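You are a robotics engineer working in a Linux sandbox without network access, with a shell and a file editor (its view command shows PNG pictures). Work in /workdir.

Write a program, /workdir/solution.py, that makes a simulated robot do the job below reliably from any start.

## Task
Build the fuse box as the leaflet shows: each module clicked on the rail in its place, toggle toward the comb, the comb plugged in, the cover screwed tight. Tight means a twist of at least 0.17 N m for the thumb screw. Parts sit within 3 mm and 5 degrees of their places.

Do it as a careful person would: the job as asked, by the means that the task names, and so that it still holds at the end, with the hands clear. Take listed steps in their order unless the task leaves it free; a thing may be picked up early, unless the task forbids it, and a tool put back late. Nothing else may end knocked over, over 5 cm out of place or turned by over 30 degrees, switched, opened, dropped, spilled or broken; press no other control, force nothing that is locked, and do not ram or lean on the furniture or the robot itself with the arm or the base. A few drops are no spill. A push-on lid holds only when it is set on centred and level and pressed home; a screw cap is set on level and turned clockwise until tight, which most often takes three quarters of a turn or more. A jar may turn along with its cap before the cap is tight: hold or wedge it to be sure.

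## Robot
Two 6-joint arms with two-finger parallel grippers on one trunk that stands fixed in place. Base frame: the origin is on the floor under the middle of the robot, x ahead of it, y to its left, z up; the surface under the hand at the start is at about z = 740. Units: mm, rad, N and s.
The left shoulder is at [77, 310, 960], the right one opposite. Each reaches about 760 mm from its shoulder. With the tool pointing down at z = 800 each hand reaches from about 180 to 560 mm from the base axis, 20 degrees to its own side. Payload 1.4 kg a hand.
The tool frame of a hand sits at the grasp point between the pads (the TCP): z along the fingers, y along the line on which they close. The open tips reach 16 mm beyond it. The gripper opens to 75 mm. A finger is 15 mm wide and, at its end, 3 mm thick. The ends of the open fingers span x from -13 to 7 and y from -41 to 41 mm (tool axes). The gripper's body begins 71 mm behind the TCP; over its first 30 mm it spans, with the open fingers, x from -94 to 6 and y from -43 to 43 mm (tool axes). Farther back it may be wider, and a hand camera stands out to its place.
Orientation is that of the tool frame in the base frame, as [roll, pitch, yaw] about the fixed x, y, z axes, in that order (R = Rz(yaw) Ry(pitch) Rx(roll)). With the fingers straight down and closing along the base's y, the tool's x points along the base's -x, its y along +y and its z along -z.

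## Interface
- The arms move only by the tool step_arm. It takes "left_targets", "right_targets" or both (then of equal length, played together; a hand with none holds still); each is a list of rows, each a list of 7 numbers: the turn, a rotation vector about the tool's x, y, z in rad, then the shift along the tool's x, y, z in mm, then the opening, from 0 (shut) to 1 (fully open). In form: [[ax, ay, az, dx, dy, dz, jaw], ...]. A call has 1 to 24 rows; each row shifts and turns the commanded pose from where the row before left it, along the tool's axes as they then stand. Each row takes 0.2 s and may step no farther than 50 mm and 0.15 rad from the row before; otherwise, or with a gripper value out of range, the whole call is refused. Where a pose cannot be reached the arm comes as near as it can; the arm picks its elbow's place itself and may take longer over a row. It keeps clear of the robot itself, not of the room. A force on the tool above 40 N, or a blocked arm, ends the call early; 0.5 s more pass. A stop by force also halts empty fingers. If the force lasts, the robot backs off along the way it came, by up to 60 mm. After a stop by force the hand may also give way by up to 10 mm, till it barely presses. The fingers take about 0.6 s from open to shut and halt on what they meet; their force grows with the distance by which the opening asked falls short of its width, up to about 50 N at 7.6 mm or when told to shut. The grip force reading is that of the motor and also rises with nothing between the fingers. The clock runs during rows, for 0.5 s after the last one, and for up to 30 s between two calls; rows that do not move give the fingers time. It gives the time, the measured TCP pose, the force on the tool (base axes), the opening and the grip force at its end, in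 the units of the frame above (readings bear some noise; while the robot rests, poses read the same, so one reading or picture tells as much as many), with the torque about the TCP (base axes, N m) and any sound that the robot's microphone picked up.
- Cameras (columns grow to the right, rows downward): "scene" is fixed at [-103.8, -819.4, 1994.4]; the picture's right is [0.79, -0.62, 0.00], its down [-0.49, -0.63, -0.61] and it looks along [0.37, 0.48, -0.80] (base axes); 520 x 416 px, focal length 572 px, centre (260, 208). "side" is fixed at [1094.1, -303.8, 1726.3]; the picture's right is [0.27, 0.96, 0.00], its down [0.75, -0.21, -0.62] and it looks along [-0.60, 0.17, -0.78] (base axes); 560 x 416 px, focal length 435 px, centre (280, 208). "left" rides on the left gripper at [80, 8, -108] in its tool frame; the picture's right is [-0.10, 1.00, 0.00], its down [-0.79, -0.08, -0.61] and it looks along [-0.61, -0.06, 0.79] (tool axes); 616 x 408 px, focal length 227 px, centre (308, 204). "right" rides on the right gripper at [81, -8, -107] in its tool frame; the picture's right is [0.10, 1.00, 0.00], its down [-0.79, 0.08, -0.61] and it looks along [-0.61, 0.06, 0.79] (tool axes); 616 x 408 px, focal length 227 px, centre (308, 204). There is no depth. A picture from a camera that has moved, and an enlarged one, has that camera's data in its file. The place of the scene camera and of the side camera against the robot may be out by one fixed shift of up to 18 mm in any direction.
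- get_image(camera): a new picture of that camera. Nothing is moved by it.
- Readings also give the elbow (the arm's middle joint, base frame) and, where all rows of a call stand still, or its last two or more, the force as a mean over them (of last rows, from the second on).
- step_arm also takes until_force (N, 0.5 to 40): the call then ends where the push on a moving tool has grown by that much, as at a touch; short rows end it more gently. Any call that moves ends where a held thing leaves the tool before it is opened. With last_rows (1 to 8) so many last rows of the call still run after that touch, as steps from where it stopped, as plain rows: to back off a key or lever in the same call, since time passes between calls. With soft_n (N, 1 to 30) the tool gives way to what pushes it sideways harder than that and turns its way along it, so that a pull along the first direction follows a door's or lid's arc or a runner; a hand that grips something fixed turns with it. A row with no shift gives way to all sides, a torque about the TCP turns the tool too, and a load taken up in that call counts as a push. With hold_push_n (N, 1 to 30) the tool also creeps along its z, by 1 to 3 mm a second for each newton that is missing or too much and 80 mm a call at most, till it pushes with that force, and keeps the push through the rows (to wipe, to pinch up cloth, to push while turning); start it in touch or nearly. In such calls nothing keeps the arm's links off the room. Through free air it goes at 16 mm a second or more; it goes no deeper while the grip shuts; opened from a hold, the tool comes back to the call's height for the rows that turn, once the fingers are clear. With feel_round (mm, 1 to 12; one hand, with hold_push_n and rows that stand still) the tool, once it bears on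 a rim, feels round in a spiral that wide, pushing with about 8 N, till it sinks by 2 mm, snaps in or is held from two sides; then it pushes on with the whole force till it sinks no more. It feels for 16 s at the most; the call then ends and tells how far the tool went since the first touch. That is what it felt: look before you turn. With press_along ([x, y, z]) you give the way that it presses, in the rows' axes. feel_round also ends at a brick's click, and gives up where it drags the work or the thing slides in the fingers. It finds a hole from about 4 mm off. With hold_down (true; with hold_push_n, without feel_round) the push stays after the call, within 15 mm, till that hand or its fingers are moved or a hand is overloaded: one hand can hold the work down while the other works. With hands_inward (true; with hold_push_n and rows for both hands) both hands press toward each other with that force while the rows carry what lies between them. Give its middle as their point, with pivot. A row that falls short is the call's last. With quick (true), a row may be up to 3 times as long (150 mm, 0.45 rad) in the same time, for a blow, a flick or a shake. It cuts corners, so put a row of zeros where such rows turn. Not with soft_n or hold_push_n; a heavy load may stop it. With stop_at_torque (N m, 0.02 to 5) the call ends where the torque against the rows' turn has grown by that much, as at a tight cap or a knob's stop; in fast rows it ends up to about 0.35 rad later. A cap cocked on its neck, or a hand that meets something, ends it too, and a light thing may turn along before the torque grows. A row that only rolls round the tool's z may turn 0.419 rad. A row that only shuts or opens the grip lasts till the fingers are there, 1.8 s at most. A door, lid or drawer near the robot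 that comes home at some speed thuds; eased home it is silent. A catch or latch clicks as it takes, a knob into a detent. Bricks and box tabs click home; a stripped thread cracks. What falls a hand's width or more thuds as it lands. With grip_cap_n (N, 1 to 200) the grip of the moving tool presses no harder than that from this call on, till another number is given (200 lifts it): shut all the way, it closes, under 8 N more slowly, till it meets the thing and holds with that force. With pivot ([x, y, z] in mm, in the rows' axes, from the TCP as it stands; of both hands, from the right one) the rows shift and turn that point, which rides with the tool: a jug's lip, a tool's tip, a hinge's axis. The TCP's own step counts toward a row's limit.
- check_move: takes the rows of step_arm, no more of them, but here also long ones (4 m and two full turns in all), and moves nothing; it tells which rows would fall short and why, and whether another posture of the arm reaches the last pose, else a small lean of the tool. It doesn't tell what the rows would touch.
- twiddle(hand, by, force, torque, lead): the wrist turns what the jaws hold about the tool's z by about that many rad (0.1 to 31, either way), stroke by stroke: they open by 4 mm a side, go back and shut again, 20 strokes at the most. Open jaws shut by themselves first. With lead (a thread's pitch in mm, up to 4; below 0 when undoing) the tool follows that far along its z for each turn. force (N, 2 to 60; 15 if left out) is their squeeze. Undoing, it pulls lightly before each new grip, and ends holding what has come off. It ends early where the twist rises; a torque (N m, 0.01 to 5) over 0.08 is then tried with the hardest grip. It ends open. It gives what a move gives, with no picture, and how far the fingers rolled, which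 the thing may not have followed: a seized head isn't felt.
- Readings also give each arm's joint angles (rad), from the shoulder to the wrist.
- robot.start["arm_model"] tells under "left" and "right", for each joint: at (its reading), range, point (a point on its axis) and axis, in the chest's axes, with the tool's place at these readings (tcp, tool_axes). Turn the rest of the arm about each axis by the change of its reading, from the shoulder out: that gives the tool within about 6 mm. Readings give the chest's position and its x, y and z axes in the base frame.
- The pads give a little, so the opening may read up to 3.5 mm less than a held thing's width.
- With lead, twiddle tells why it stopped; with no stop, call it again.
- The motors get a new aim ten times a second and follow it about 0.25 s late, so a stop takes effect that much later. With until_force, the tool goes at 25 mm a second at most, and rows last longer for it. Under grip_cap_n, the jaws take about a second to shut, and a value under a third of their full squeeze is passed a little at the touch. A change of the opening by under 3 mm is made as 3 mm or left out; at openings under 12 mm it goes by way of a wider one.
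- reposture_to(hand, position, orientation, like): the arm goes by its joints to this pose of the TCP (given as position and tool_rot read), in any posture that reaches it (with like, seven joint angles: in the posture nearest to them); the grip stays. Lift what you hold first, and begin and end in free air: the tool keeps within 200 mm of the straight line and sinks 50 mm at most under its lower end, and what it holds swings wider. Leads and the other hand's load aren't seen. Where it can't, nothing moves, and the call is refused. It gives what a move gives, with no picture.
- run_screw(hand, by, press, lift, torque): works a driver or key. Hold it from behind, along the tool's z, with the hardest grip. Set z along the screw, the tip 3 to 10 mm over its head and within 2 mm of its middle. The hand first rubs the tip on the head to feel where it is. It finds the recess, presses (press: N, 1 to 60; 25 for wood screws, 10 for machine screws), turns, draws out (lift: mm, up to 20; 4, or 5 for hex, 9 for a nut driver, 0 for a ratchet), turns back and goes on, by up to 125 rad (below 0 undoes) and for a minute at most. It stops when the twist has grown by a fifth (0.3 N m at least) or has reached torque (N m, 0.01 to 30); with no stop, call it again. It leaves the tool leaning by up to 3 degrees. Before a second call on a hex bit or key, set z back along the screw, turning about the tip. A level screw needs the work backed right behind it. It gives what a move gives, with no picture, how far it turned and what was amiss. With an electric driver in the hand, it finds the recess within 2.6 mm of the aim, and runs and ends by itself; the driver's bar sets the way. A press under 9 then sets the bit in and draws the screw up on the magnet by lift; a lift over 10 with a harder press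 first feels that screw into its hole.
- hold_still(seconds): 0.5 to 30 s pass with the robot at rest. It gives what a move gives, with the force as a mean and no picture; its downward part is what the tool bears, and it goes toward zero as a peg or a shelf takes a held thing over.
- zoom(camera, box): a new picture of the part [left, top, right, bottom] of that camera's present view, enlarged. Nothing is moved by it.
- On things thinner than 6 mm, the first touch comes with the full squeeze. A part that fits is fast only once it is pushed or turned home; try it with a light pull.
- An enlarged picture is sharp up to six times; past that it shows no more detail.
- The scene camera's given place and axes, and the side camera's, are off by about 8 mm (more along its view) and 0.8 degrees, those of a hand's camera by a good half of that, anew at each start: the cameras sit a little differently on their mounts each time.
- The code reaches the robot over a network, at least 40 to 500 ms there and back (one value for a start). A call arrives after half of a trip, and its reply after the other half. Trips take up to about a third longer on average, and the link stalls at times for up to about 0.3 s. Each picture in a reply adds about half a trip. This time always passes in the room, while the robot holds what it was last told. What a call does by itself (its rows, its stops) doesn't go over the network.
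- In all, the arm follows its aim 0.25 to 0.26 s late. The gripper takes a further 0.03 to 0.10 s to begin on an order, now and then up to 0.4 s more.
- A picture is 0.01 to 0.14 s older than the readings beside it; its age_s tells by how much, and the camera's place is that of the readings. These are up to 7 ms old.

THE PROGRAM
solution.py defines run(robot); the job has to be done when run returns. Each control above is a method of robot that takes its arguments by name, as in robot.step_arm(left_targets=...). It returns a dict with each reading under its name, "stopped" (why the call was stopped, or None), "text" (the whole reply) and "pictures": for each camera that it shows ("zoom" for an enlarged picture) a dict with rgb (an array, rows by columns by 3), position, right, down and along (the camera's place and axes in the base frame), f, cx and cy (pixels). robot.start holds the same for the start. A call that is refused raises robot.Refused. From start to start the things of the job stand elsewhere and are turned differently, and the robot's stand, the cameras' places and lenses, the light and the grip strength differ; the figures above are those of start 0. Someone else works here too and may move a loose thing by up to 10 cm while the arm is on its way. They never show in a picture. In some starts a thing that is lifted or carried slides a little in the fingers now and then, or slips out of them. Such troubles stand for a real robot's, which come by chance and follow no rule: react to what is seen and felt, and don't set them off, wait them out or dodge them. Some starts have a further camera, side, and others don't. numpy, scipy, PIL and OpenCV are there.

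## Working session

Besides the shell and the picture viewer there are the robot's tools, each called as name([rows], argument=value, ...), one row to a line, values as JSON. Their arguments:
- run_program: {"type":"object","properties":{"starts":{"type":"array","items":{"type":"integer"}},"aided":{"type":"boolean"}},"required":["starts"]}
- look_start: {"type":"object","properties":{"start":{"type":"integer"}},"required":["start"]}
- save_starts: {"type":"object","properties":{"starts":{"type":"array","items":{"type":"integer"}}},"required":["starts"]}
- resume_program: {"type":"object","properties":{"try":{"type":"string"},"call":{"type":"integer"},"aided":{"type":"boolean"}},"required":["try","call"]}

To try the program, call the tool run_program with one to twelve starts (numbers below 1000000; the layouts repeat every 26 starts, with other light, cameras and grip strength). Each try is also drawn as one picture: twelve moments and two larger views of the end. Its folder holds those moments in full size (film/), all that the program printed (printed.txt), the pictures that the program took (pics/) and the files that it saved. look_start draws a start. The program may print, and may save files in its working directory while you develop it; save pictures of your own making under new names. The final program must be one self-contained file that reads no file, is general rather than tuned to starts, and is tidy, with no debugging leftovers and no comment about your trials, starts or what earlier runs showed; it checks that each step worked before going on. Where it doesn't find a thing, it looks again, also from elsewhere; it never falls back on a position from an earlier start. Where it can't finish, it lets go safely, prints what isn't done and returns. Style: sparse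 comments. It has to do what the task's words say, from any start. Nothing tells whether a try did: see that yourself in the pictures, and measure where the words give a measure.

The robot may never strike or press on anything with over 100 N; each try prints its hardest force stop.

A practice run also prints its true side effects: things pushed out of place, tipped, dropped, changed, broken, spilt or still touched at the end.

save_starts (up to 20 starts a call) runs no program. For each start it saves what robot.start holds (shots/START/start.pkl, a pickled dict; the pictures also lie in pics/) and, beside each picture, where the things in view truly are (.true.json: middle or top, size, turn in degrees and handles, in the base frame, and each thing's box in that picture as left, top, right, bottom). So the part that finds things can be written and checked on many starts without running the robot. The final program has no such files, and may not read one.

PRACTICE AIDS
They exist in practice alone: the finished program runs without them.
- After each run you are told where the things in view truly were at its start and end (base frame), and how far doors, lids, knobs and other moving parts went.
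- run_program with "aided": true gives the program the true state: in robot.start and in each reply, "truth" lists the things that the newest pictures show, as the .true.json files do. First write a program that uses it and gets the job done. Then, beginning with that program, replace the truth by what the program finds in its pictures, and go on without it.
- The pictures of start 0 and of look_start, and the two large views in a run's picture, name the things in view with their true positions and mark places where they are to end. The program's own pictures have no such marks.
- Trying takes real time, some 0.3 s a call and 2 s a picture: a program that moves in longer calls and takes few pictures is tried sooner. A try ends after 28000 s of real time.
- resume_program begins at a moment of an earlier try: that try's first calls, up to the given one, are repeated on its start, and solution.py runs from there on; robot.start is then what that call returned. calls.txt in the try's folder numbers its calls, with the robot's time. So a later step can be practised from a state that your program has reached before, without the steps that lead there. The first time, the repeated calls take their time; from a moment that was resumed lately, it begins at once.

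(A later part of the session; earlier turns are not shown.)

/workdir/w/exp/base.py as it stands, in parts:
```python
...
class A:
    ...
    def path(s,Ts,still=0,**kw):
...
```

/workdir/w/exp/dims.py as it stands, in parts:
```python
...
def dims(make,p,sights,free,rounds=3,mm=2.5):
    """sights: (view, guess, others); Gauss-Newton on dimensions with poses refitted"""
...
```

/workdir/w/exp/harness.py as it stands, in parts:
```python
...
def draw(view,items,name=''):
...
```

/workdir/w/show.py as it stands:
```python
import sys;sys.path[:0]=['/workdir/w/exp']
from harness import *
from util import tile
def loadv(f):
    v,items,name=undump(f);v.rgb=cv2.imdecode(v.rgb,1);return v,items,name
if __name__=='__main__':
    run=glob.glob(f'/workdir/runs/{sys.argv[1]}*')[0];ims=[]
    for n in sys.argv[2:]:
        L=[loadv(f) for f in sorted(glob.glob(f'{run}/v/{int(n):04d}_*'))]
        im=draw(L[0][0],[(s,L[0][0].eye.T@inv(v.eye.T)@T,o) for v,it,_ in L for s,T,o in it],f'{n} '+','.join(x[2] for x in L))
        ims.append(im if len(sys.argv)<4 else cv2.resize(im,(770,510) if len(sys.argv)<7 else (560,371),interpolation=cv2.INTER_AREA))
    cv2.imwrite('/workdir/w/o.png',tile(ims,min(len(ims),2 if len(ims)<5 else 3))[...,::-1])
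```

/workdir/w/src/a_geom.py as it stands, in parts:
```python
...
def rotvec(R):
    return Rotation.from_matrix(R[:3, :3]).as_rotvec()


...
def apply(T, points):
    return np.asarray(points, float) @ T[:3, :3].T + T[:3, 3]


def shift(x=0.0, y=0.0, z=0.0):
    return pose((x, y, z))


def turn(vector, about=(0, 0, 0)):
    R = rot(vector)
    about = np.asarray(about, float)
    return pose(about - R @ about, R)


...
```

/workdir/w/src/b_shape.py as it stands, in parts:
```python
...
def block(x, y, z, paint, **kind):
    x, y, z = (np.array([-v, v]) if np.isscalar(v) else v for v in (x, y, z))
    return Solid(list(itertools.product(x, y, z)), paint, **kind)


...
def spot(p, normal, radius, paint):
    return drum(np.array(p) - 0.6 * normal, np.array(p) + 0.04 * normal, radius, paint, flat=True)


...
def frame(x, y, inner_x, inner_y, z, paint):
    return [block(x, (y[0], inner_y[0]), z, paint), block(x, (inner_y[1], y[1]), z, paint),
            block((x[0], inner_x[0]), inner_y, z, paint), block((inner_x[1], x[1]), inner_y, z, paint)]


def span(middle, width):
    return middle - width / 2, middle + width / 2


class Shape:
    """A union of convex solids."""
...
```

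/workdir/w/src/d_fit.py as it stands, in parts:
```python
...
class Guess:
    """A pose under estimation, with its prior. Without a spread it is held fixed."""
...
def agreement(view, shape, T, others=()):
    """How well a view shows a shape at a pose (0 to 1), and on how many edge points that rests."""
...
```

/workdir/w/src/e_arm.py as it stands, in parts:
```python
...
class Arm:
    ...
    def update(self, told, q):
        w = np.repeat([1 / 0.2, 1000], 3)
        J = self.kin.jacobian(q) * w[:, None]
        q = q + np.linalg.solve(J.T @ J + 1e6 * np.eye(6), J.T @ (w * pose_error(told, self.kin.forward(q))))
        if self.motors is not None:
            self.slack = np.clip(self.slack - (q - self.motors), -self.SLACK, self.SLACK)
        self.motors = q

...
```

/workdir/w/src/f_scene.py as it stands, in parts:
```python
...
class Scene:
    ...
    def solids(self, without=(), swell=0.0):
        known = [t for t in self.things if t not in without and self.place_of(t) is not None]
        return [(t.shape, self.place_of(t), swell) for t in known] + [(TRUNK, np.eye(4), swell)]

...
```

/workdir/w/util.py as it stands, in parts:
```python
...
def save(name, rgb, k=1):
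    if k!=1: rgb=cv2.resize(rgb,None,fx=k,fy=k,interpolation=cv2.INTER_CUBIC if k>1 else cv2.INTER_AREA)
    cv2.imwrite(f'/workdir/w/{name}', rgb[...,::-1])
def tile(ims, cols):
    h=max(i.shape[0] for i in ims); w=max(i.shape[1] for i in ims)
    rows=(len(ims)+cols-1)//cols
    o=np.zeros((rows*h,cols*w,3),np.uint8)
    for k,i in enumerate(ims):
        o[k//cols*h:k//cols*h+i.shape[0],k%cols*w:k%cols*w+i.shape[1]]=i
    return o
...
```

run_program(starts=[0,2,6,9])

```text
start 0: the program ran to its end; ended at 961 s after 692 calls; force stops 0; side effects: fb breaker5 is still touched; picture: runs/029_start0/film.png
truly, at the start (base frame, mm): fuse box middle [613.0, -129.0, 785.0], turned -88.0 degrees; neutral bar middle [628.0, 413.0, 754.0], turned -138.0 degrees; earth bar middle [695.0, 91.0, 754.0], turned -92.0 degrees; busbar comb middle [425.0, -260.0, 756.0], turned -73.0 degrees; fuse box cover middle [596.0, -546.0, 785.0], turned -93.0 degrees; earth leakage module middle [581.0, 152.0, 766.0], turned -97.0 degrees; rail breaker middle [405.0, 229.0, 792.0], turned -97.0 degrees; rail breaker middle [422.0, 372.0, 792.0], turned -97.0 degrees; rail breaker middle [527.0, 263.0, 792.0], turned -97.0 degrees; rail breaker middle [521.0, 215.0, 792.0], turned -97.0 degrees; rail breaker middle [417.0, 324.0, 792.0], turned -97.0 degrees; rail breaker middle [411.0, 277.0, 792.0], turned -97.0 degrees; thumb screw middle [383.0, -149.0, 755.0], turned -94.0 degrees; thumb screw middle [314.0, -272.0, 755.0], turned 6.0 degrees; cover board middle [516.0, -450.0, 754.0], turned -93.0 degrees; breaker board middle [508.0, 289.0, 749.0], turned -97.0 degrees
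truly, at the end (base frame, mm): fuse box middle [345.0, -6.0, 785.0], turned -91.0 degrees; neutral bar middle [404.0, 39.0, 776.0], turned 89.0 degrees; earth bar middle [402.0, -53.0, 776.0], turned 89.0 degrees; busbar comb middle [266.0, -361.0, 749.0], turned 79.0 degrees; fuse box cover middle [596.0, -546.0, 785.0], turned -93.0 degrees; earth leakage module middle [335.0, 48.0, 803.0], turned -92.0 degrees; rail breaker middle [334.0, 21.0, 803.0], turned -91.0 degrees; rail breaker middle [333.0, 3.0, 803.0], turned -91.0 degrees; rail breaker middle [333.0, -15.0, 803.0], turned -91.0 degrees; rail breaker middle [333.0, -33.0, 803.0], turned -91.0 degrees; rail breaker middle [332.0, -51.0, 803.0], turned -91.0 degrees; rail breaker middle [331.0, -69.0, 901.0], turned -91.0 degrees; thumb screw middle [328.0, -363.0, 755.0], turned -109.0 degrees; thumb screw middle [314.0, -272.0, 755.0], turned 6.0 degrees; cover board middle [516.0, -450.0, 754.0], turned -93.0 degrees; breaker board middle [508.0, 289.0, 749.0], turned -97.0 degrees
.42 0.45 [0. 0. 0. 0. 0. 0.]
[643] aligned 25 [ 0.4 -0.6 -1.6 -1.  -0.8  0. ]
[649] box left 0.5 off [-0.   0.8  0.7] [ 1.7 -0.6  2.6] surprise 0.5
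[650] held yellow breaker 0.45 0.49 [0. 0. 0. 0. 0. 0.]
[650] aligned 10.0 [-0.1 -1.   0.4 -0.1 -0.   0.1]
[653] box left 0.48 off [-1.1  1.5  0.3] [ 8.5  0.  -0.9] surprise 0.9
[654] held yellow breaker 0.44 0.47 [0. 0. 0. 0. 0. 0.]
[654] aligned 10.0 [ 0.9 -0.1  0.8 -0.1 -0.   0.3]
[655]   feed 8.26 [ 0.8 -1.4  7.5 -0.3 -0.2  0.1] [ 2.  -1.5 -0.6]
[656]   feed 5.76 [-0.1 -0.1  6.  -0.1  0.   0.1] [-1.2  1.3  1.5]
[657]   feed 3.26 [ 0.3 -0.6  1.4  0.   0.1  0.1] [-0.9  0.9  1.5]
[658]   feed 0.76 [ 0.7 -1.3  2.  -0.2 -0.1  0.1] [  9.3 -12.8  -0.8]
[659]   feed -1.74 [ 0.6 -1.   0.8 -0.2 -0.1  0.1] [ 2.9 -3.7  4.7]
[660]   feed -4.24 [ 0.9 -1.1  0.7 -0.2 -0.2  0.1] [ 2.5 -5.4  6.3]
[661]   press 8 [ 0.4 -1.  -1.1 -0.3 -0.1  0.1] [ 5.  -8.2 15.4]
[662]   press 13 [-0.3 -0.4 -2.5 -0.1  0.1  0.1] [ 3.2 -5.2 19.7]
[663]   press 18 [-1.4  1.  -4.6  0.1  0.3  0.1] [ 1.9 -3.1 24.5]
[664] heard: snap
[664]   press 22 [-1.9  1.  -6.3  0.2  0.3  0. ] [ 3.4 -4.8 28.4]
[671] box left 0.58 off [-0.6 -0.1  0. ] [2.5 1.3 0.7] surprise 0.4
[672] inspect yellow breaker 0.66 [-0.  -0.6  0.3 -0.8 -0.1  0. ]
[672] == STATE yellow breaker t 929.0 cpu 79.35 wall 969.32
[672] chain red breaker ['left 44.8 fit']
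[675] reversal red breaker -1.24
[675] track red breaker 0.59 [ 2.3 -1.7 -1.4] z 750.2
[677] reversal red breaker -0.79
[677] track red breaker 0.6 [-0.5 -0.2 -0.1] z 750.2
[680] at grasp [0.7 0.3 0.8 0.  0.  0.1]
[681] closed red breaker 44.3 of 44.8
[684] held red breaker 0.42 0.49 [ 0.1 -0.1  0.2 -0.   0.6 -0.1]
[684] reversal red breaker -0.72
[684] chain red breaker ['left 44.8 fit']
[688] held red breaker 0.54 0.58 [0. 0. 0. 0. 0. 0.]
[688] reversal red breaker -0.88
[689] box left 0.55 off [ 2.4 -0.7 -0. ] [-2.8 -4.3  3. ] surprise 0.8
[690] held red breaker 0.53 0.57 [0. 0. 0. 0. 0. 0.]
[691] blocked [ 0.4 -1.5  8.7] [-8.6 13.8 -5. ]
  File "/workdir/w/src/i_build.py", line 151, in fit_module
    goal = self.align(arm, self.approach(step, 82, 3.0), 82, 3.0, 1.0)
                           ~~~~~~~~~~~~~^^^^^^^^^^^^^^^
  File "/workdir/w/src/i_build.py", line 62, in approach
    self.creep(arm, above, 8)
    ~~~~~~~~~~^^^^^^^^^^^^^^^
  File "/workdir/w/src/h_job.py", line 57, in creep
    raise Trouble("something was in the way")
e_arm.Trouble: something was in the way

[692] == STATE crash t 961.2 cpu 81.8 wall 998.64

start 2: the program ran to its end; ended at 293 s after 158 calls; force stops 0; side effects: fb cover is still touched; picture: runs/029_start2/film.png
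truly, at the start (base frame, mm): fuse box middle [620.0, -70.0, 785.0], turned -90.0 degrees; neutral bar middle [689.0, 144.0, 754.0], turned 166.0 degrees; earth bar middle [539.0, 178.0, 754.0], turned 91.0 degrees; busbar comb middle [417.0, -130.0, 749.0], turned -18.0 degrees; fuse box cover middle [514.0, -485.0, 788.0], turned -82.0 degrees; earth leakage module middle [635.0, 288.0, 770.0], turned -58.0 degrees; rail breaker middle [416.0, 265.0, 792.0], turned -85.0 degrees; rail breaker middle [403.0, 409.0, 792.0], turned -85.0 degrees; rail breaker middle [528.0, 323.0, 792.0], turned -85.0 degrees; rail breaker middle [532.0, 275.0, 792.0], turned -85.0 degrees; rail breaker middle [407.0, 361.0, 792.0], turned -85.0 degrees; rail breaker middle [411.0, 313.0, 792.0], turned -85.0 degrees; thumb screw middle [468.0, -260.0, 767.0], turned 63.0 degrees; thumb screw middle [565.0, -274.0, 767.0], turned 148.0 degrees; cover board middle [543.0, -384.0, 754.0], turned -88.0 degrees; breaker board middle [504.0, 345.0, 749.0], turned -85.0 degrees
truly, at the end (base frame, mm): fuse box middle [359.0, -1.0, 785.0], turned -90.0 degrees; neutral bar middle [689.0, 144.0, 754.0], turned 166.0 degrees; earth bar middle [539.0, 178.0, 754.0], turned 91.0 degrees; busbar comb middle [313.0, -269.0, 749.0], turned 1.0 degrees; fuse box cover middle [352.0, 0.0, 866.0], turned -90.0 degrees; earth leakage module middle [635.0, 288.0, 770.0], turned -58.0 degrees; rail breaker middle [416.0, 265.0, 792.0], turned -85.0 degrees; rail breaker middle [403.0, 409.0, 792.0], turned -85.0 degrees; rail breaker middle [528.0, 323.0, 792.0], turned -85.0 degrees; rail breaker middle [532.0, 275.0, 792.0], turned -85.0 degrees; rail breaker middle [407.0, 361.0, 792.0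], turned -85.0 degrees; rail breaker middle [411.0, 313.0, 792.0], turned -85.0 degrees; thumb screw middle [468.0, -260.0, 767.0], turned 63.0 degrees; thumb screw middle [565.0, -274.0, 767.0], turned 148.0 degrees; breaker board middle [504.0, 345.0, 749.0], turned -85.0 degrees; cover board middle [543.0, -384.0, 754.0], turned -88.0 degrees
yellow breaker -0.75
[85] track yellow breaker 0.45 [-1.  -1.1  4.6] z 752.1
[85] reversal yellow breaker -0.62
[85] track yellow breaker 0.55 [-0.8  0.3  2.3] z 751.5
[85] reversal red breaker -0.82
[85] track red breaker 0.47 [-0.4 -1.   2.9] z 751.7
[85] detect blue bar 0.64 1
[85] detect green bar 0.51 1
[85] detect earth leakage module 0.62 2
[85] detect comb 0.43 2
[85] detect thumb screw 0.49 1
[85] detect thumb screw 0.44 1
[85] == STATE survey t 127.6 cpu 27.49 wall 130.25
[85] box at [613.2 -73.7] -90.64 station [335.  10.]
[85] chain comb ['right 11.8 stand']
[91] track comb 0.35 [0.1 2.4 1.8] z 740.3
[93] track comb 0.37 [-1.  -0.7 -0.3] z 739.5
[97] at grasp [ 0.3  0.4  1.1  0.2 -0.1  0.1]
[98] STOP right stopped in row 1 (right hand): the held thing left the tool; the commanded pose is now the measured one
[99] closed comb 11.0 of 11.8
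[102] held comb 0.47 0.5 [0. 0. 0. 0. 0. 0.]
[102] chain comb ['right 11.8 stand']
[105] held comb 0.38 0.41 [0. 0. 0. 0. 0. 0.]
[109] set down comb 0.4 [ 0.3  0.3 -0.4  0.1 -0.3 -0.1]
[115] track comb 0.36 [0.6 0.2 0.9] z 741.5
[115] box at [613.2 -73.7] -90.64 station [335.  10.]
[118] box right 0.56 off [-1.7  1.1  0.4] [7.7 0.  3.1] surprise 1.0
[122] box wall 3.4
[131] box right 0.55 off [-1.2 -1.6  2.8] [11.3 -2.3 13.3] surprise 1.1
[131] box at [348.   -2.5] -90.92 station [335.  10.]
[131] == STATE station t 241.2 cpu 31.4 wall 207.0
[131] chain cover ['right 6.2 fit']
[135] track cover 0.65 [-0.5 -0.1  1. ] z 750.6
[137] track cover 0.61 [-1.1  0.2  0.5] z 750.6
[142] at grasp [-0.1  0.2 -0.3 -0.1  0.1 -0. ]
[143] closed cover 5.6 of 6.2
[146] held cover 0.04 0.17 [ 1.8  2.2 -1.4 -1.7  0.6  0.1]
[146] chain cover ['right 6.2 fit']
[146] == STATE holding t 271.4 cpu 34.91 wall 230.21
[150] held cover 0.06 0.22 [ 1.7  2.1 -4.6 -1.7  0.4 -0.2]
[151] box right 0.55 off [ 2.5  1.2 -1.4] [-0.6  3.7 -2.1] surprise 0.8
[152] held cover 0.07 0.17 [-0.3  2.3 -2.6 -2.6 -1.5  0.3]
[158] box not seen 0.0
    st=J.bring(S.cover);mark(J,'holding');J.fit_cover(st);mark(J,'cover')
                                          ~~~~~~~~~~~^^^^
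  File "/workdir/w/src/i_build.py", line 174, in fit_cover
    goal = self.align(arm, self.approach(step, 56), 56, 0, 1.5)
  File "/workdir/w/src/i_build.py", line 41, in align
    goal = self.sight(arm)
  File "/workdir/w/src/i_build.py", line 14, in sight
    raise Trouble("the box was not seen")
e_arm.Trouble: the box was not seen

[158] == STATE crash t 292.7 cpu 35.68 wall 251.65

start 6: the program ran to its end; ended at 455 s after 253 calls; force stops 0; side effects: none; picture: runs/029_start6/film.png
truly, at the start (base frame, mm): fuse box middle [670.0, -120.0, 785.0], turned -90.0 degrees; neutral bar middle [695.0, 324.0, 766.0], turned -43.0 degrees; earth bar middle [661.0, 444.0, 754.0], turned -68.0 degrees; busbar comb middle [476.0, -47.0, 749.0], turned -62.0 degrees; fuse box cover middle [508.0, -552.0, 788.0], turned -86.0 degrees; earth leakage module middle [608.0, 111.0, 758.0], turned 1.0 degrees; rail breaker middle [459.0, 224.0, 792.0], turned -88.0 degrees; rail breaker middle [454.0, 368.0, 792.0], turned -88.0 degrees; rail breaker middle [574.0, 276.0, 792.0], turned -88.0 degrees; rail breaker middle [576.0, 228.0, 792.0], turned -88.0 degrees; rail breaker middle [456.0, 320.0, 792.0], turned -88.0 degrees; rail breaker middle [457.0, 272.0, 792.0], turned -88.0 degrees; thumb screw middle [352.0, -198.0, 755.0], turned -93.0 degrees; thumb screw middle [361.0, -124.0, 755.0], turned -145.0 degrees; breaker board middle [551.0, 299.0, 749.0], turned -88.0 degrees
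truly, at the end (base frame, mm): fuse box middle [330.0, 21.0, 785.0], turned -92.0 degrees; neutral bar middle [695.0, 324.0, 766.0], turned -43.0 degrees; earth bar middle [661.0, 444.0, 754.0], turned -68.0 degrees; busbar comb middle [289.0, 473.0, 749.0], turned 1.0 degrees; fuse box cover middle [509.0, -552.0, 788.0], turned -86.0 degrees; earth leakage module middle [290.0, 299.0, 758.0], turned -78.0 degrees; rail breaker middle [459.0, 224.0, 792.0], turned -88.0 degrees; rail breaker middle [454.0, 368.0, 792.0], turned -88.0 degrees; rail breaker middle [574.0, 276.0, 792.0], turned -88.0 degrees; rail breaker middle [576.0, 228.0, 792.0], turned -88.0 degrees; rail breaker middle [456.0, 320.0, 792.0], turned -88.0 degrees; rail breaker middle [457.0, 272.0, 792.0], turned -88.0 degrees; thumb screw middle [322.0, -185.0, 752.0], turned -66.0 degrees; thumb screw middle [295.0, -328.0, 755.0], turned -164.0 degrees; cover board middle [546.0, -460.0, 754.0], turned -99.0 degrees
113] track earth leakage module 0.65 [-1.4  1.6  1.1] z 739.4
[113] box at [ 678.  -124.6] -90.44 station [335.  30.]
[113] chain comb ['right 11.8 stand']
[119] track comb 0.46 [-0.7  3.9  3.8] z 742.1
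[121] track comb 0.01 [ 2.9  2.4 -2.8] z 739.9
[129] detect comb 0.37 4
[136] detect comb 0.37 5
[144] detect comb 0.39 7
[144] chain comb ['left 11.8 stand']
[150] track comb 0.45 [-0.3 -4.1  0.7] z 740.6
[152] track comb 0.39 [-0.9  0.9  1.1] z 741.7
[158] at grasp [-0.1 -0.2  1.3  0.1 -0.2 -0.1]
[159] closed comb 11.0 of 11.8
[162] held comb 0.37 0.43 [-0.4  0.1  0.9 -0.1 -0.1  0.1]
[162] chain comb ['left 11.8 stand']
[166] held comb 0.29 0.34 [-0.2  0.1  1.3  0.7  0.5 -0.4]
[171] set down comb 1.0 [ 2.2  2.2 -1.   0.5 -0.6  0.1]
[177] track comb 0.32 [ 2.7 -0.2 -2.3] z 738.1
[177] box at [ 678.  -124.6] -90.44 station [335.  30.]
[177] chain thumb screw ['right 24.4 stand']
[182] track thumb screw 0.6 [-0.4  3.9 -1.8] z 744.6
[184] track thumb screw 0.53 [-1.9  1.3  1.5] z 746.1
[188] at grasp [-0.4 -0.   0.9 -0.1  0.3 -0.1]
[189] closed thumb screw 23.1 of 24.4
[192] held thumb screw 0.2 0.46 [-0.9  0.4  2.1 -1.6 -0.4  0.1]
[192] chain thumb screw ['right 24.4 stand']
[195] held thumb screw 0.43 0.46 [0. 0. 0. 0. 0. 0.]
[199] set down thumb screw 3.0 [ 1.8 -0.5 -3.  -0.1 -0.2 -0.1]
[205] track thumb screw 0.52 [ 0.3 -0.2  1.2] z 744.2
[205] box at [ 678.  -124.6] -90.44 station [335.  30.]
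[208] box right 0.61 off [-0.9  0.4  1. ] [ 5.2 -1.7  0.9] surprise 0.8
[212] box wall 4.4
[221] box right 0.62 off [-4.7 -3.8  2.3] [ 11.6   5.  -11.2] surprise 1.1
[221] box at [340.1  10. ] -93.2 station [335.  30.]
[226] box left 0.65 off [ 1.1 -9.7  3.7] [-13.4   7.   -3.1] surprise 2.0
[230] box wall 3.4
[239] box left 0.61 off [-1.  -1.7  1.8] [-10.7   7.2  -5.7] surprise 1.1
[239] box at [334.   17.6] -92.5 station [335.  30.]
[239] == STATE station t 423.3 cpu 56.45 wall 375.07
[239] chain cover ['right 6.2 fit']
[245] track cover 0.65 [-1.9 -0.2  1.1] z 753.4
[247] track cover 0.53 [-1.2  1.2 -0.6] z 752.7
[252] blocked [  2.8  -1.2 -10.8] [-1.8  0.8  9.3]
  File "/workdir/w/src/h_job.py", line 277, in bring
    self.pick(thing, step)
    ~~~~~~~~~^^^^^^^^^^^^^
  File "/workdir/w/src/h_job.py", line 157, in pick
    self.creep(arm, goal, 4)
    ~~~~~~~~~~^^^^^^^^^^^^^^
  File "/workdir/w/src/h_job.py", line 57, in creep
    raise Trouble("something was in the way")
e_arm.Trouble: something was in the way

[253] == STATE crash t 454.5 cpu 58.69 wall 398.19

start 9: the program ran to its end; ended at 432 s after 303 calls; force stops 0; side effects: none; picture: runs/029_start9/film.png
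truly, at the start (base frame, mm): fuse box middle [608.0, -125.0, 785.0], turned -88.0 degrees; neutral bar middle [708.0, 225.0, 754.0], turned -96.0 degrees; earth bar middle [688.0, 392.0, 746.0], turned 138.0 degrees; busbar comb middle [354.0, -176.0, 749.0], turned -155.0 degrees; fuse box cover middle [584.0, -554.0, 788.0], turned -44.0 degrees; earth leakage module middle [636.0, 85.0, 758.0], turned -103.0 degrees; rail breaker middle [430.0, 200.0, 792.0], turned -87.0 degrees; rail breaker middle [421.0, 344.0, 792.0], turned -87.0 degrees; rail breaker middle [544.0, 255.0, 792.0], turned -87.0 degrees; rail breaker middle [547.0, 207.0, 792.0], turned -87.0 degrees; rail breaker middle [424.0, 296.0, 792.0], turned -87.0 degrees; rail breaker middle [427.0, 248.0, 792.0], turned -87.0 degrees; thumb screw middle [440.0, -134.0, 755.0], turned -119.0 degrees; thumb screw middle [703.0, -388.0, 767.0], turned -144.0 degrees; breaker board middle [520.0, 278.0, 749.0], turned -87.0 degrees
truly, at the end (base frame, mm): fuse box middle [333.0, -18.0, 785.0], turned -90.0 degrees; neutral bar middle [391.0, 28.0, 776.0], turned 90.0 degrees; earth bar middle [688.0, 392.0, 746.0], turned 138.0 degrees; busbar comb middle [296.0, -358.0, 749.0], turned 60.0 degrees; fuse box cover middle [584.0, -554.0, 788.0], turned -44.0 degrees; earth leakage module middle [324.0, 478.0, 758.0], turned -139.0 degrees; rail breaker middle [430.0, 200.0, 792.0], turned -87.0 degrees; rail breaker middle [421.0, 344.0, 792.0], turned -87.0 degrees; rail breaker middle [544.0, 255.0, 792.0], turned -87.0 degrees; rail breaker middle [547.0, 207.0, 792.0], turned -87.0 degrees; rail breaker middle [424.0, 296.0, 792.0], turned -87.0 degrees; rail breaker middle [427.0, 248.0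, 792.0], turned -87.0 degrees; thumb screw middle [343.0, -490.0, 752.0], turned 168.0 degrees; thumb screw middle [703.0, -388.0, 767.0], turned -144.0 degrees; breaker board middle [520.0, 278.0, 749.0], turned -87.0 degrees; cover board middle [540.0, -466.0, 754.0], turned -102.0 degrees
1 -0.2 -0.1] [-5.3  5.3  3.8]
[264]   feed 2.66 [ 0.8 -1.8  8.1 -0.2 -0.2 -0.1] [-0.4  1.2  5.6]
[265]   wiggle [0.  0.8 0. ] [ 1.  -1.9  8.2 -0.2 -0.2 -0.1] [-3.4  0.   5.1]
[266]   wiggle [-0.  -0.8 -0. ] [ 0.8 -1.8  7.8 -0.2 -0.2 -0.1] [ 4.5 -3.2  6.6]
[267]   wiggle [0.8 0.  0. ] [ 0.8 -1.8  7.8 -0.2 -0.2 -0.1] [ 0.8 -0.3  6.3]
[268]   wiggle [-0.8 -0.  -0. ] [ 0.8 -1.8  7.8 -0.2 -0.2 -0.1] [ 2.8 -4.7  6.8]
[269]   wiggle [0.  1.6 0. ] [ 1.2 -2.1  8.  -0.2 -0.3 -0.2] [-6.   3.2  4.8]
[270]   wiggle [-0.  -1.6 -0. ] [ 1.1 -2.1  7.8 -0.2 -0.3 -0.1] [ 5.7 -5.2  3.2]
[271]   wiggle [1.6 0.  0. ] [ 1.1 -2.2  8.1 -0.1 -0.2  0. ] [-8.4  7.8  4.1]
[272]   wiggle [-1.6 -0.  -0. ] [ 1.3 -1.8  7.5 -0.2 -0.2 -0.2] [ 3.3 -5.7  1.8]
[273]   press 4 [ 1.  -1.8  6.6 -0.6 -0.1 -0.2] [ 5.1 -6.2  7.2]
[274]   press 8 [ 0.8 -0.3  4.3 -0.8  0.2 -0.3] [ 3.5 -4.4 10.9]
[276] box left 0.52 off [-0.6 -1.1 -0.6] [-3.2  1.7 -0.4] surprise 0.6
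[277] held blue bar 0.29 0.53 [-0.8 -0.7 -0.3  1.7 -2.7  0.2]
[280] box left 0.61 off [-0.9  0.1  1.1] [0.6 5.5 0.3] surprise 0.8
[281] held blue bar 0.5 0.53 [0. 0. 0. 0. 0. 0.]
[281] aligned 11.7 [ 0.7 -1.2 -1.8  0.2  0.3 -0.1]
[286] box left 0.62 off [-0.7  0.2  0.9] [-0.9  5.3  0.5] surprise 0.7
[287] held blue bar 0.45 0.48 [0. 0. 0. 0. 0. 0.]
[287] aligned 11.7 [ 0.  -0.7  0.2  0.6  0.6 -0.1]
[288]   feed 9.37 [ 0.3 -1.  11.  -0.  -0.  -0.1] [ 9.5 -8.5 -2.2]
[289]   feed 6.87 [ 1.2  0.3  6.8  0.2 -0.4 -0.1] [ 2.  -1.8 -0.9]
[290]   feed 4.37 [ 1.4  0.   7.   0.1 -0.5 -0.1] [-5.4  5.8  3. ]
[291]   feed 1.87 [ 1.4  0.1  6.6  0.1 -0.5 -0.1] [-2.2  3.5  4.1]
[292]   feed -0.63 [ 1.3  0.5  3.6  0.3 -0.4 -0.1] [0.3 0.5 5.2]
[293]   feed -3.13 [ 1.2  0.7  3.3  0.3 -0.4 -0.1] [-4.6  4.   5.3]
[294]   press 5 [ 1.2  0.7  1.9  0.4 -0.3 -0.1] [-4.1  3.3  9.3]
[295]   press 10 [ 1.3  0.6  0.8  0.4 -0.4 -0.1] [-1.7  1.3 16.1]
[302] box left 0.58 off [-0.8 -0.7  0.3] [-3.1  8.3  0. ] surprise 0.7
[303] inspect blue bar 0.46 [-0.8 -1.  -1.1 -0.4  1.2  0.1]
[303] == STATE blue bar t 431.3 cpu 51.91 wall 412.25
[303] chain green bar None
         ~^^
  File "solution.py", line 12, in f
    st=J.bring(th);J.fit_bar(st);mark(J,th.name)
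  File "/workdir/w/src/h_job.py", line 272, in bring
    self.unblock(thing)
    ~~~~~~~~~~~~^^^^^^^
  File "/workdir/w/src/h_job.py", line 260, in unblock
    raise Trouble(f"found no way to handle the {thing.name}")
e_arm.Trouble: found no way to handle the green bar

[303] == STATE crash t 431.3 cpu 52.84 wall 413.43
```

```bash
cd /workdir; grep -E "STATE|wiggle \[0.  0.8|inspect|heard" runs/029_start0/printed.txt | cut -c1-110; grep -E "aligned" runs/029_start0/printed.txt | wc -l; cd w; python show.py 029_start2 146 150 151 158
```

```text
[85] == STATE survey t 102.0 cpu 30.94 wall 123.32
[163] == STATE station t 259.3 cpu 36.73 wall 237.7
[210] inspect blue bar 0.58 [ 0.6 -0.6  0.1  0.5  0.3 -0.1]
[210] == STATE blue bar t 330.7 cpu 41.47 wall 303.89
[255] inspect green bar 0.67 [ 0.1 -0.   0.3  0.1  0.1  0.1]
[255] == STATE green bar t 395.0 cpu 45.82 wall 365.55
[321]   wiggle [0.  0.8 0. ] [-0.4 -0.2  4.9  0.1  0.2 -0. ] [-3.1 -1.6  5.7]
[331] heard: snap
[339] inspect earth leakage module 0.58 [ 0.6 -0.1  0.9  0.7  0.7 -0.5]
[339] == STATE earth leakage module t 516.8 cpu 53.12 wall 502.6
[384] heard: snap
[392] inspect orange breaker 0.52 [-0.  -0.4  0.3 -0.3 -0.3 -0. ]
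[392] == STATE orange breaker t 591.7 cpu 57.2 wall 582.31
[451] heard: snap
[459] inspect blue breaker 0.49 [-0.2 -0.2  0.4 -0.3 -0.2 -0. ]
[459] == STATE blue breaker t 672.3 cpu 62.47 wall 673.66
[517] heard: snap
[525] inspect blue breaker 0.61 [-0.2 -0.1  0.5 -0.3 -0.2  0. ]
[525] == STATE blue breaker t 752.1 cpu 67.32 wall 761.9
[580] heard: snap
[588] inspect yellow breaker 0.55 [-0.  -0.3  0.5 -0.4 -0.2  0. ]
[588] == STATE yellow breaker t 827.4 cpu 72.43 wall 851.87
[664] heard: snap
[672] inspect yellow breaker 0.66 [-0.  -0.6  0.3 -0.8 -0.1  0. ]
[672] == STATE yellow breaker t 929.0 cpu 79.35 wall 969.32
[692] == STATE crash t 961.2 cpu 81.8 wall 998.64
31
```

View /workdir/w/o.png

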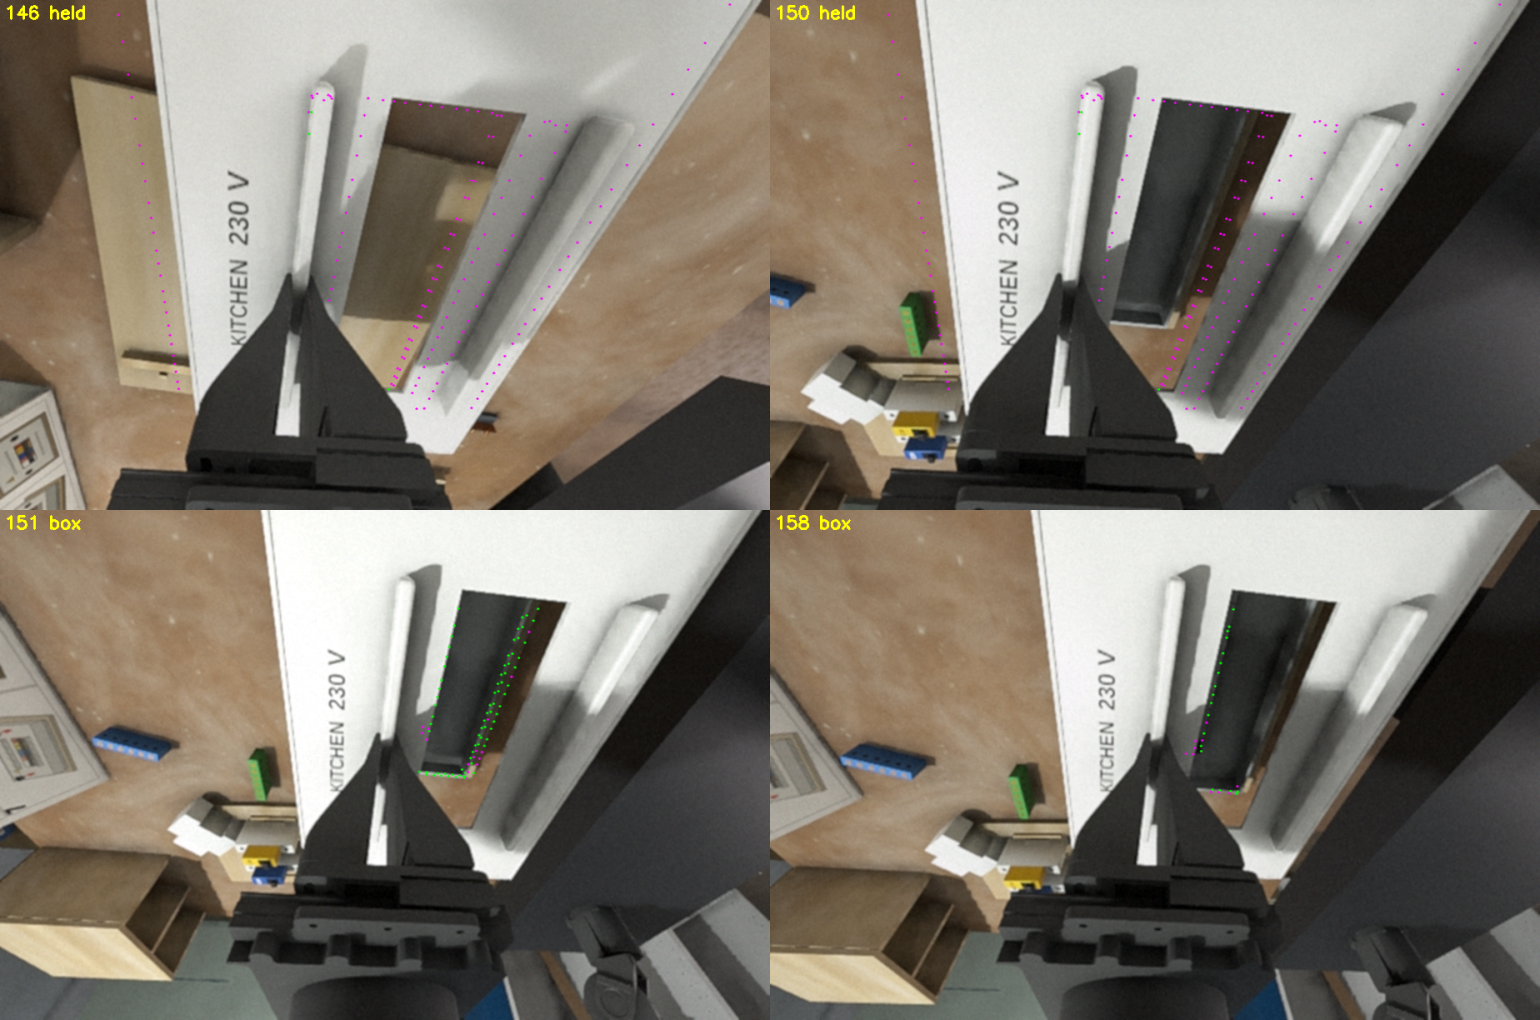

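```bash
cd /workdir/w; cat > exp/v1.py <<'E'
import sys;sys.path[:0]=['/workdir/w']
from show import *
from util import *
v,items,_=loadv('/workdir/runs/029_start2/v/0150_held.pkl')
T0=items[0][1];res=[]
for rib in (0,1):
  for deg in (-16,-8,0,8,16):
    T=T0@(turn(Z*math.pi,(0,RAIL_Y,0)) if rib else np.eye(4))
    p=apply(T0,(0,27.2,63));T=turn(T0[:3,0]*deg*DEG,p)@T
    for mm in (10,3):
        g=Guess(T,3,6,apply(inv(T),p));fit([(v,COVER,g,[])],mm);T=g.T
    E=inv(T0)@T
    s=agreement(v,COVER,T)[0];print(rib,deg,round(s,2),rotvec(E)/DEG,apply(E,(0,27.2,63)));res.append((s,T))
T=max(res,key=lambda r:r[0])[1]
ims=[draw(v,[(COVER,T,[])])]
for f in ('029_start2/v/0137_track_cover','029_start6/v/0245_track_cover','029_start6/v/0247_track_cover'):
    v,it,_=loadv(f'/workdir/runs/{f}.pkl');ims.append(draw(v,it))
save('o.png',tile([cv2.resize(i,(770,510),interpolation=cv2.INTER_AREA) for i in ims],2))
E
python exp/v1.py
```

```text
0 -16 0.41 [-21.4  -0.7   0.3] [ 1.8 31.1 59.8]
0 -8 0.48 [-0.9  0.7 -0.7] [ 1.3 19.  60.8]
0 0 0.49 [-0.8  0.8 -0.8] [ 1.4 19.  60.9]
0 8 0.19 [ 6.2  0.6 -0.4] [ 1.1 28.9 64.9]
0 16 0.18 [13.  -2.  -0.7] [ 0.7 30.4 65.8]
1 -16 0.25 [   1.6  -30.7 -176. ] [  2.3 -43.9  85.5]
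1 -8 0.27 [ -0.3   6.2 179.7] [  0.9 -56.6  67.3]
1 0 0.23 [   7.    10.3 -179.1] [  1.1 -59.2  54.8]
1 8 0.24 [ -0.1  -9.3 179.7] [  0.6 -49.3  56. ]
1 16 0.24 [  4.3 -31.8 176.3] [  0.1 -42.1  44.5]
```

View /workdir/w/o.png

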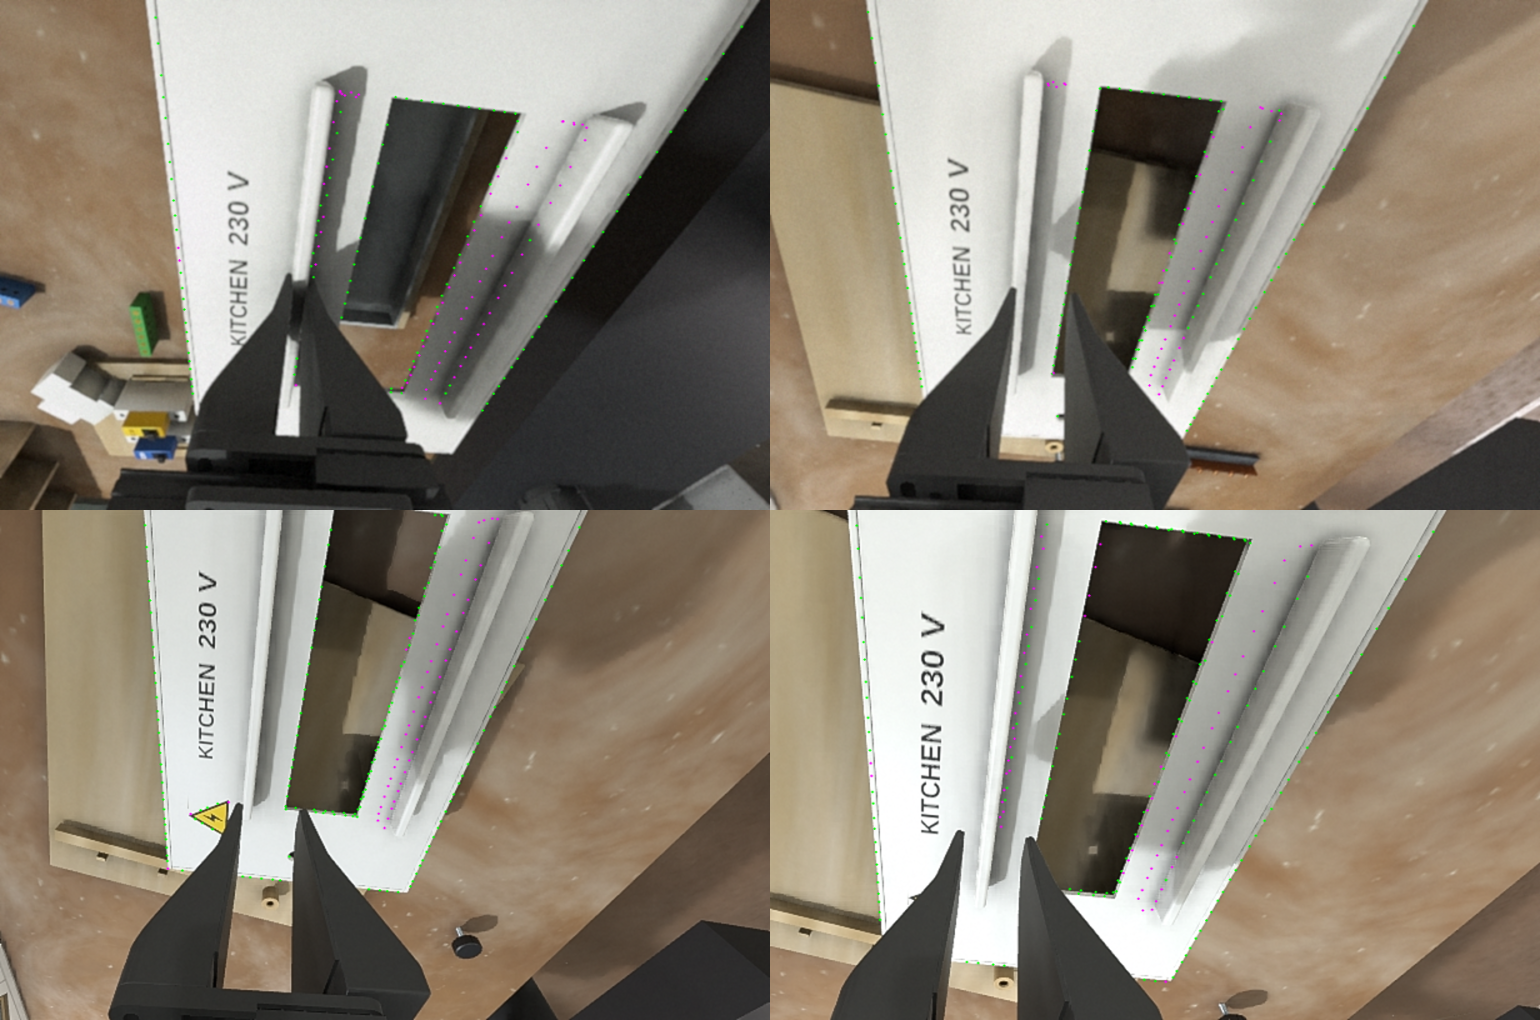

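```bash
cd /workdir/w; cat exp/dims.py; sed -n 1,40p exp/d2.py; ls ../runs/029_start{2,6}/v | grep -E "cover|held"
```

```text
from harness import *
def dims(make,p,sights,free,rounds=3,mm=2.5):
    """sights: (view, guess, others); Gauss-Newton on dimensions with poses refitted"""
    p=dict(p)
    for it in range(rounds):
        sh=make(p);groups={}
        for v,g,o in sights: groups.setdefault(id(g),[]).append((v,sh,g,o))
        for L in groups.values(): fit(L,mm)
        alt=[make({**p,k:p[k]+.01}) for k in free];H=np.eye(len(free))*.5;r=np.zeros(len(free));sc=[]
        for L in groups.values():
            A=[];B=[];E=[];W=[]
            for v,_,g,o in L:
                ol=Outline(v,sh,g.T,o,most=500)
                if ol.count<10: continue
                ol.measure(v,0,6);w=ol.fits*np.exp(-.5*(ol.offsets/max(1.5,.8*v.scale(g.centre())))**2);t=w.sum(1)+1e-9;sc.append(ol.score())
                world=apply(g.T,ol.points);sl=edge_slopes(v,ol,world)
                def near(s):
                    d=np.linalg.norm(s.edges[None,:,:2].mean(2)-sh.edges[ol.edge,None,:2].mean(2),axis=2)+np.linalg.norm(s.edges[None,:,2:].sum(2)-sh.edges[ol.edge,None,2:].sum(2),axis=2);e=s.edges[d.argmin(1)]
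                    same=np.sum((e[:,1]-e[:,0])*(sh.edges[ol.edge,1]-sh.edges[ol.edge,0]),1)>0;f=np.where(same,ol.share,1-ol.share)[:,None];return e[:,0]+f*(e[:,1]-e[:,0])
                A.append(np.stack([np.sum(sl*((near(s)-ol.points)@g.T[:3,:3].T),1)/.01 for s in alt],1));B.append(np.hstack([sl,np.cross(world-g.centre(),sl)]));E.append((w*ol.offsets).sum(1)/t);W.append(t/(t+.2)/4)
            if not A: continue
            A,B,E,W=map(np.concatenate,(A,B,E,W));BB=np.linalg.inv(B.T@(B*W[:,None])+g.weight);AB=A.T@(B*W[:,None])
            H+=A.T@(A*W[:,None])-AB@BB@AB.T;r+=A.T@(W*E)-AB@BB@(B.T@(W*E))
        for k,d in zip(free,np.linalg.solve(H,r)): p[k]+=float(np.clip(1.5*d,-1,1))
    print('score',round(np.mean(sc),3),{k:round(p[k],2) for k in free});return p
import sys;sys.path.insert(0,'/workdir/w')
from dims import *
from show import loadv,tile
np.set_printoptions(precision=2)
def lathe(profile,paint):
    return Solid(np.vstack([drum((0,0,z),(0,0,z+1),r,paint).corners[:20 if r>=6 else 12] for z,r in profile]),paint)
def screw(p):
    globals().update({'_'+k:v for k,v in p.items()})
    return Shape([lathe([(_z0,_rb),(_z0+1.2,_R),(_z1-1.2,_R),(_z1,_rt)],"black"),drum((0,0,_zc),(0,0,_z0),_rc,"black"),drum((0,0,_s0),(0,0,_zc),_rs,"steel")])
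p=dict(z0=18,rb=11.2,R=12.15,z1=30,rt=11.2,zc=14,rc=5.5,s0=0.2,rs=2.1)
V=[loadv(f)[0] for f in sorted(glob.glob('/workdir/runs/018_start0/v/*screw*.pkl'))][:10]
sh=screw(p);si=[]
for k,v in enumerate(V):
    c=np.array([288,-465,752.]) if k<6 else np.array([314,-272,755.]);best=(0,)
    F=Finder(v,sh,c,16);L=[F.slide(pose(c,rot(Z*a*DEG)@rot(X*(90 if k<6 else 0)*DEG))@shift(z=-15)) for a in range(0,360,15)]
    for _,T in sorted(L,key=lambda f:-f[0])[:3]:
        g=Guess(T,(10,10,1),(3,3,10),sh.middle);fit([(v,sh,g,[])],3);best=max(best,(agreement(v,sh,g.T)[0],g),key=lambda f:f[0])
    si.append((v,best[1],[]));print(round(best[0],2),apply(best[1].T,sh.middle),best[1].T[:3,2])
for k in range(2): p=dims(screw,p,si,[k for k in p if k not in('z1','R')],3,1)
cv2.imwrite('/workdir/w/o2.png',tile([cv2.resize(draw(v,[(screw(p),g.T,[])])[60:550,200:720],(400,377)) for v,g,o in si[:8]],4)[...,::-1])
0062_track_cover.pkl
0102_held.pkl
0105_held.pkl
0135_track_cover.pkl
0137_track_cover.pkl
0146_held.pkl
0150_held.pkl
0152_held.pkl
0063_track_cover.pkl
0098_held.pkl
0102_held.pkl
0162_held.pkl
0166_held.pkl
0192_held.pkl
0195_held.pkl
0245_track_cover.pkl
0247_track_cover.pkl
```

```bash
cd /workdir/w; cat > exp/d4.py <<'E'
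import sys;sys.path.insert(0,'/workdir/w')
from dims import *
from show import loadv,tile
np.set_printoptions(precision=2)
def cover(p):
    globals().update({'_'+k:v for k,v in p.items()})
    s = frame((-_ox, _ox), (-_oy, _oy), (-131, 131), (-86, 86), (_bot, COVER_TOP), "white")
    s += frame((-131, 131), (-86, 86), (-_wx, _wx), span(_wc, _wy), (COVER_TOP - _th, COVER_TOP), "white")
    s += [block(_rl, span(y, _rw), (COVER_TOP, _rt), "white") for y in (_r0,_r1)]
    s += [spot((e * POST_X, _hy, COVER_TOP), Z, _hr, "black") for e in (-1, 1)]
    return Shape(s+COVER.solids[-1:])
p=dict(ox=134,oy=89,bot=0,wx=72.9,wc=-12,wy=46.6,th=3,rl=72.5,rw=6,rt=71,r0=-59.4,r1=35.4,hy=0,hr=3.2)
si=[];sh=cover(p)
for f in ['2/v/0062_track_cover','2/v/0135_track_cover','2/v/0137_track_cover','2/v/0146_held','2/v/0150_held','2/v/0152_held','6/v/0063_track_cover','6/v/0245_track_cover','6/v/0247_track_cover']:
    v,it,_=loadv(f'/workdir/runs/029_start{f}.pkl');T=it[0][1]
    if 'held' in f: T=T@shift(1,-8.2,-2)
    for mm in (8,3): g=Guess(T,10,4,sh.middle);fit([(v,sh,g,[])],mm);T=g.T
    si.append((v,g,[]));print(round(agreement(v,sh,T)[0],2),end=' ')
for k in range(3): p=dims(cover,p,si,[k for k in p if k not in('ox',)],3,1.5)
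cv2.imwrite('/workdir/w/o.png',tile([cv2.resize(draw(v,[(cover(p),g.T,[])]),(770,510),interpolation=cv2.INTER_AREA) for v,g,o in [si[k] for k in(0,4,6,8)]],2)[...,::-1])
E
cd exp; python d4.py
```

```text
0.67 0.7 0.61 0.54 0.54 0.52 0.5 0.74 0.64 score 0.684 {'oy': 88.24, 'bot': -2.66, 'wx': 72.18, 'wc': -11.75, 'wy': 45.51, 'th': 0.19, 'rl': 72.98, 'rw': 6.53, 'rt': 72.54, 'r0': -58.02, 'r1': 35.22, 'hy': 0.49, 'hr': 2.79}
score 0.7 {'oy': 88.3, 'bot': -2.53, 'wx': 72.21, 'wc': -11.87, 'wy': 45.55, 'th': 0.14, 'rl': 73.62, 'rw': 7.33, 'rt': 73.56, 'r0': -57.99, 'r1': 34.59, 'hy': -0.06, 'hr': 2.61}
score 0.699 {'oy': 88.33, 'bot': -2.29, 'wx': 72.26, 'wc': -11.85, 'wy': 45.59, 'th': 0.15, 'rl': 74.05, 'rw': 7.49, 'rt': 73.72, 'r0': -57.97, 'r1': 34.5, 'hy': 0.31, 'hr': 2.85}
```

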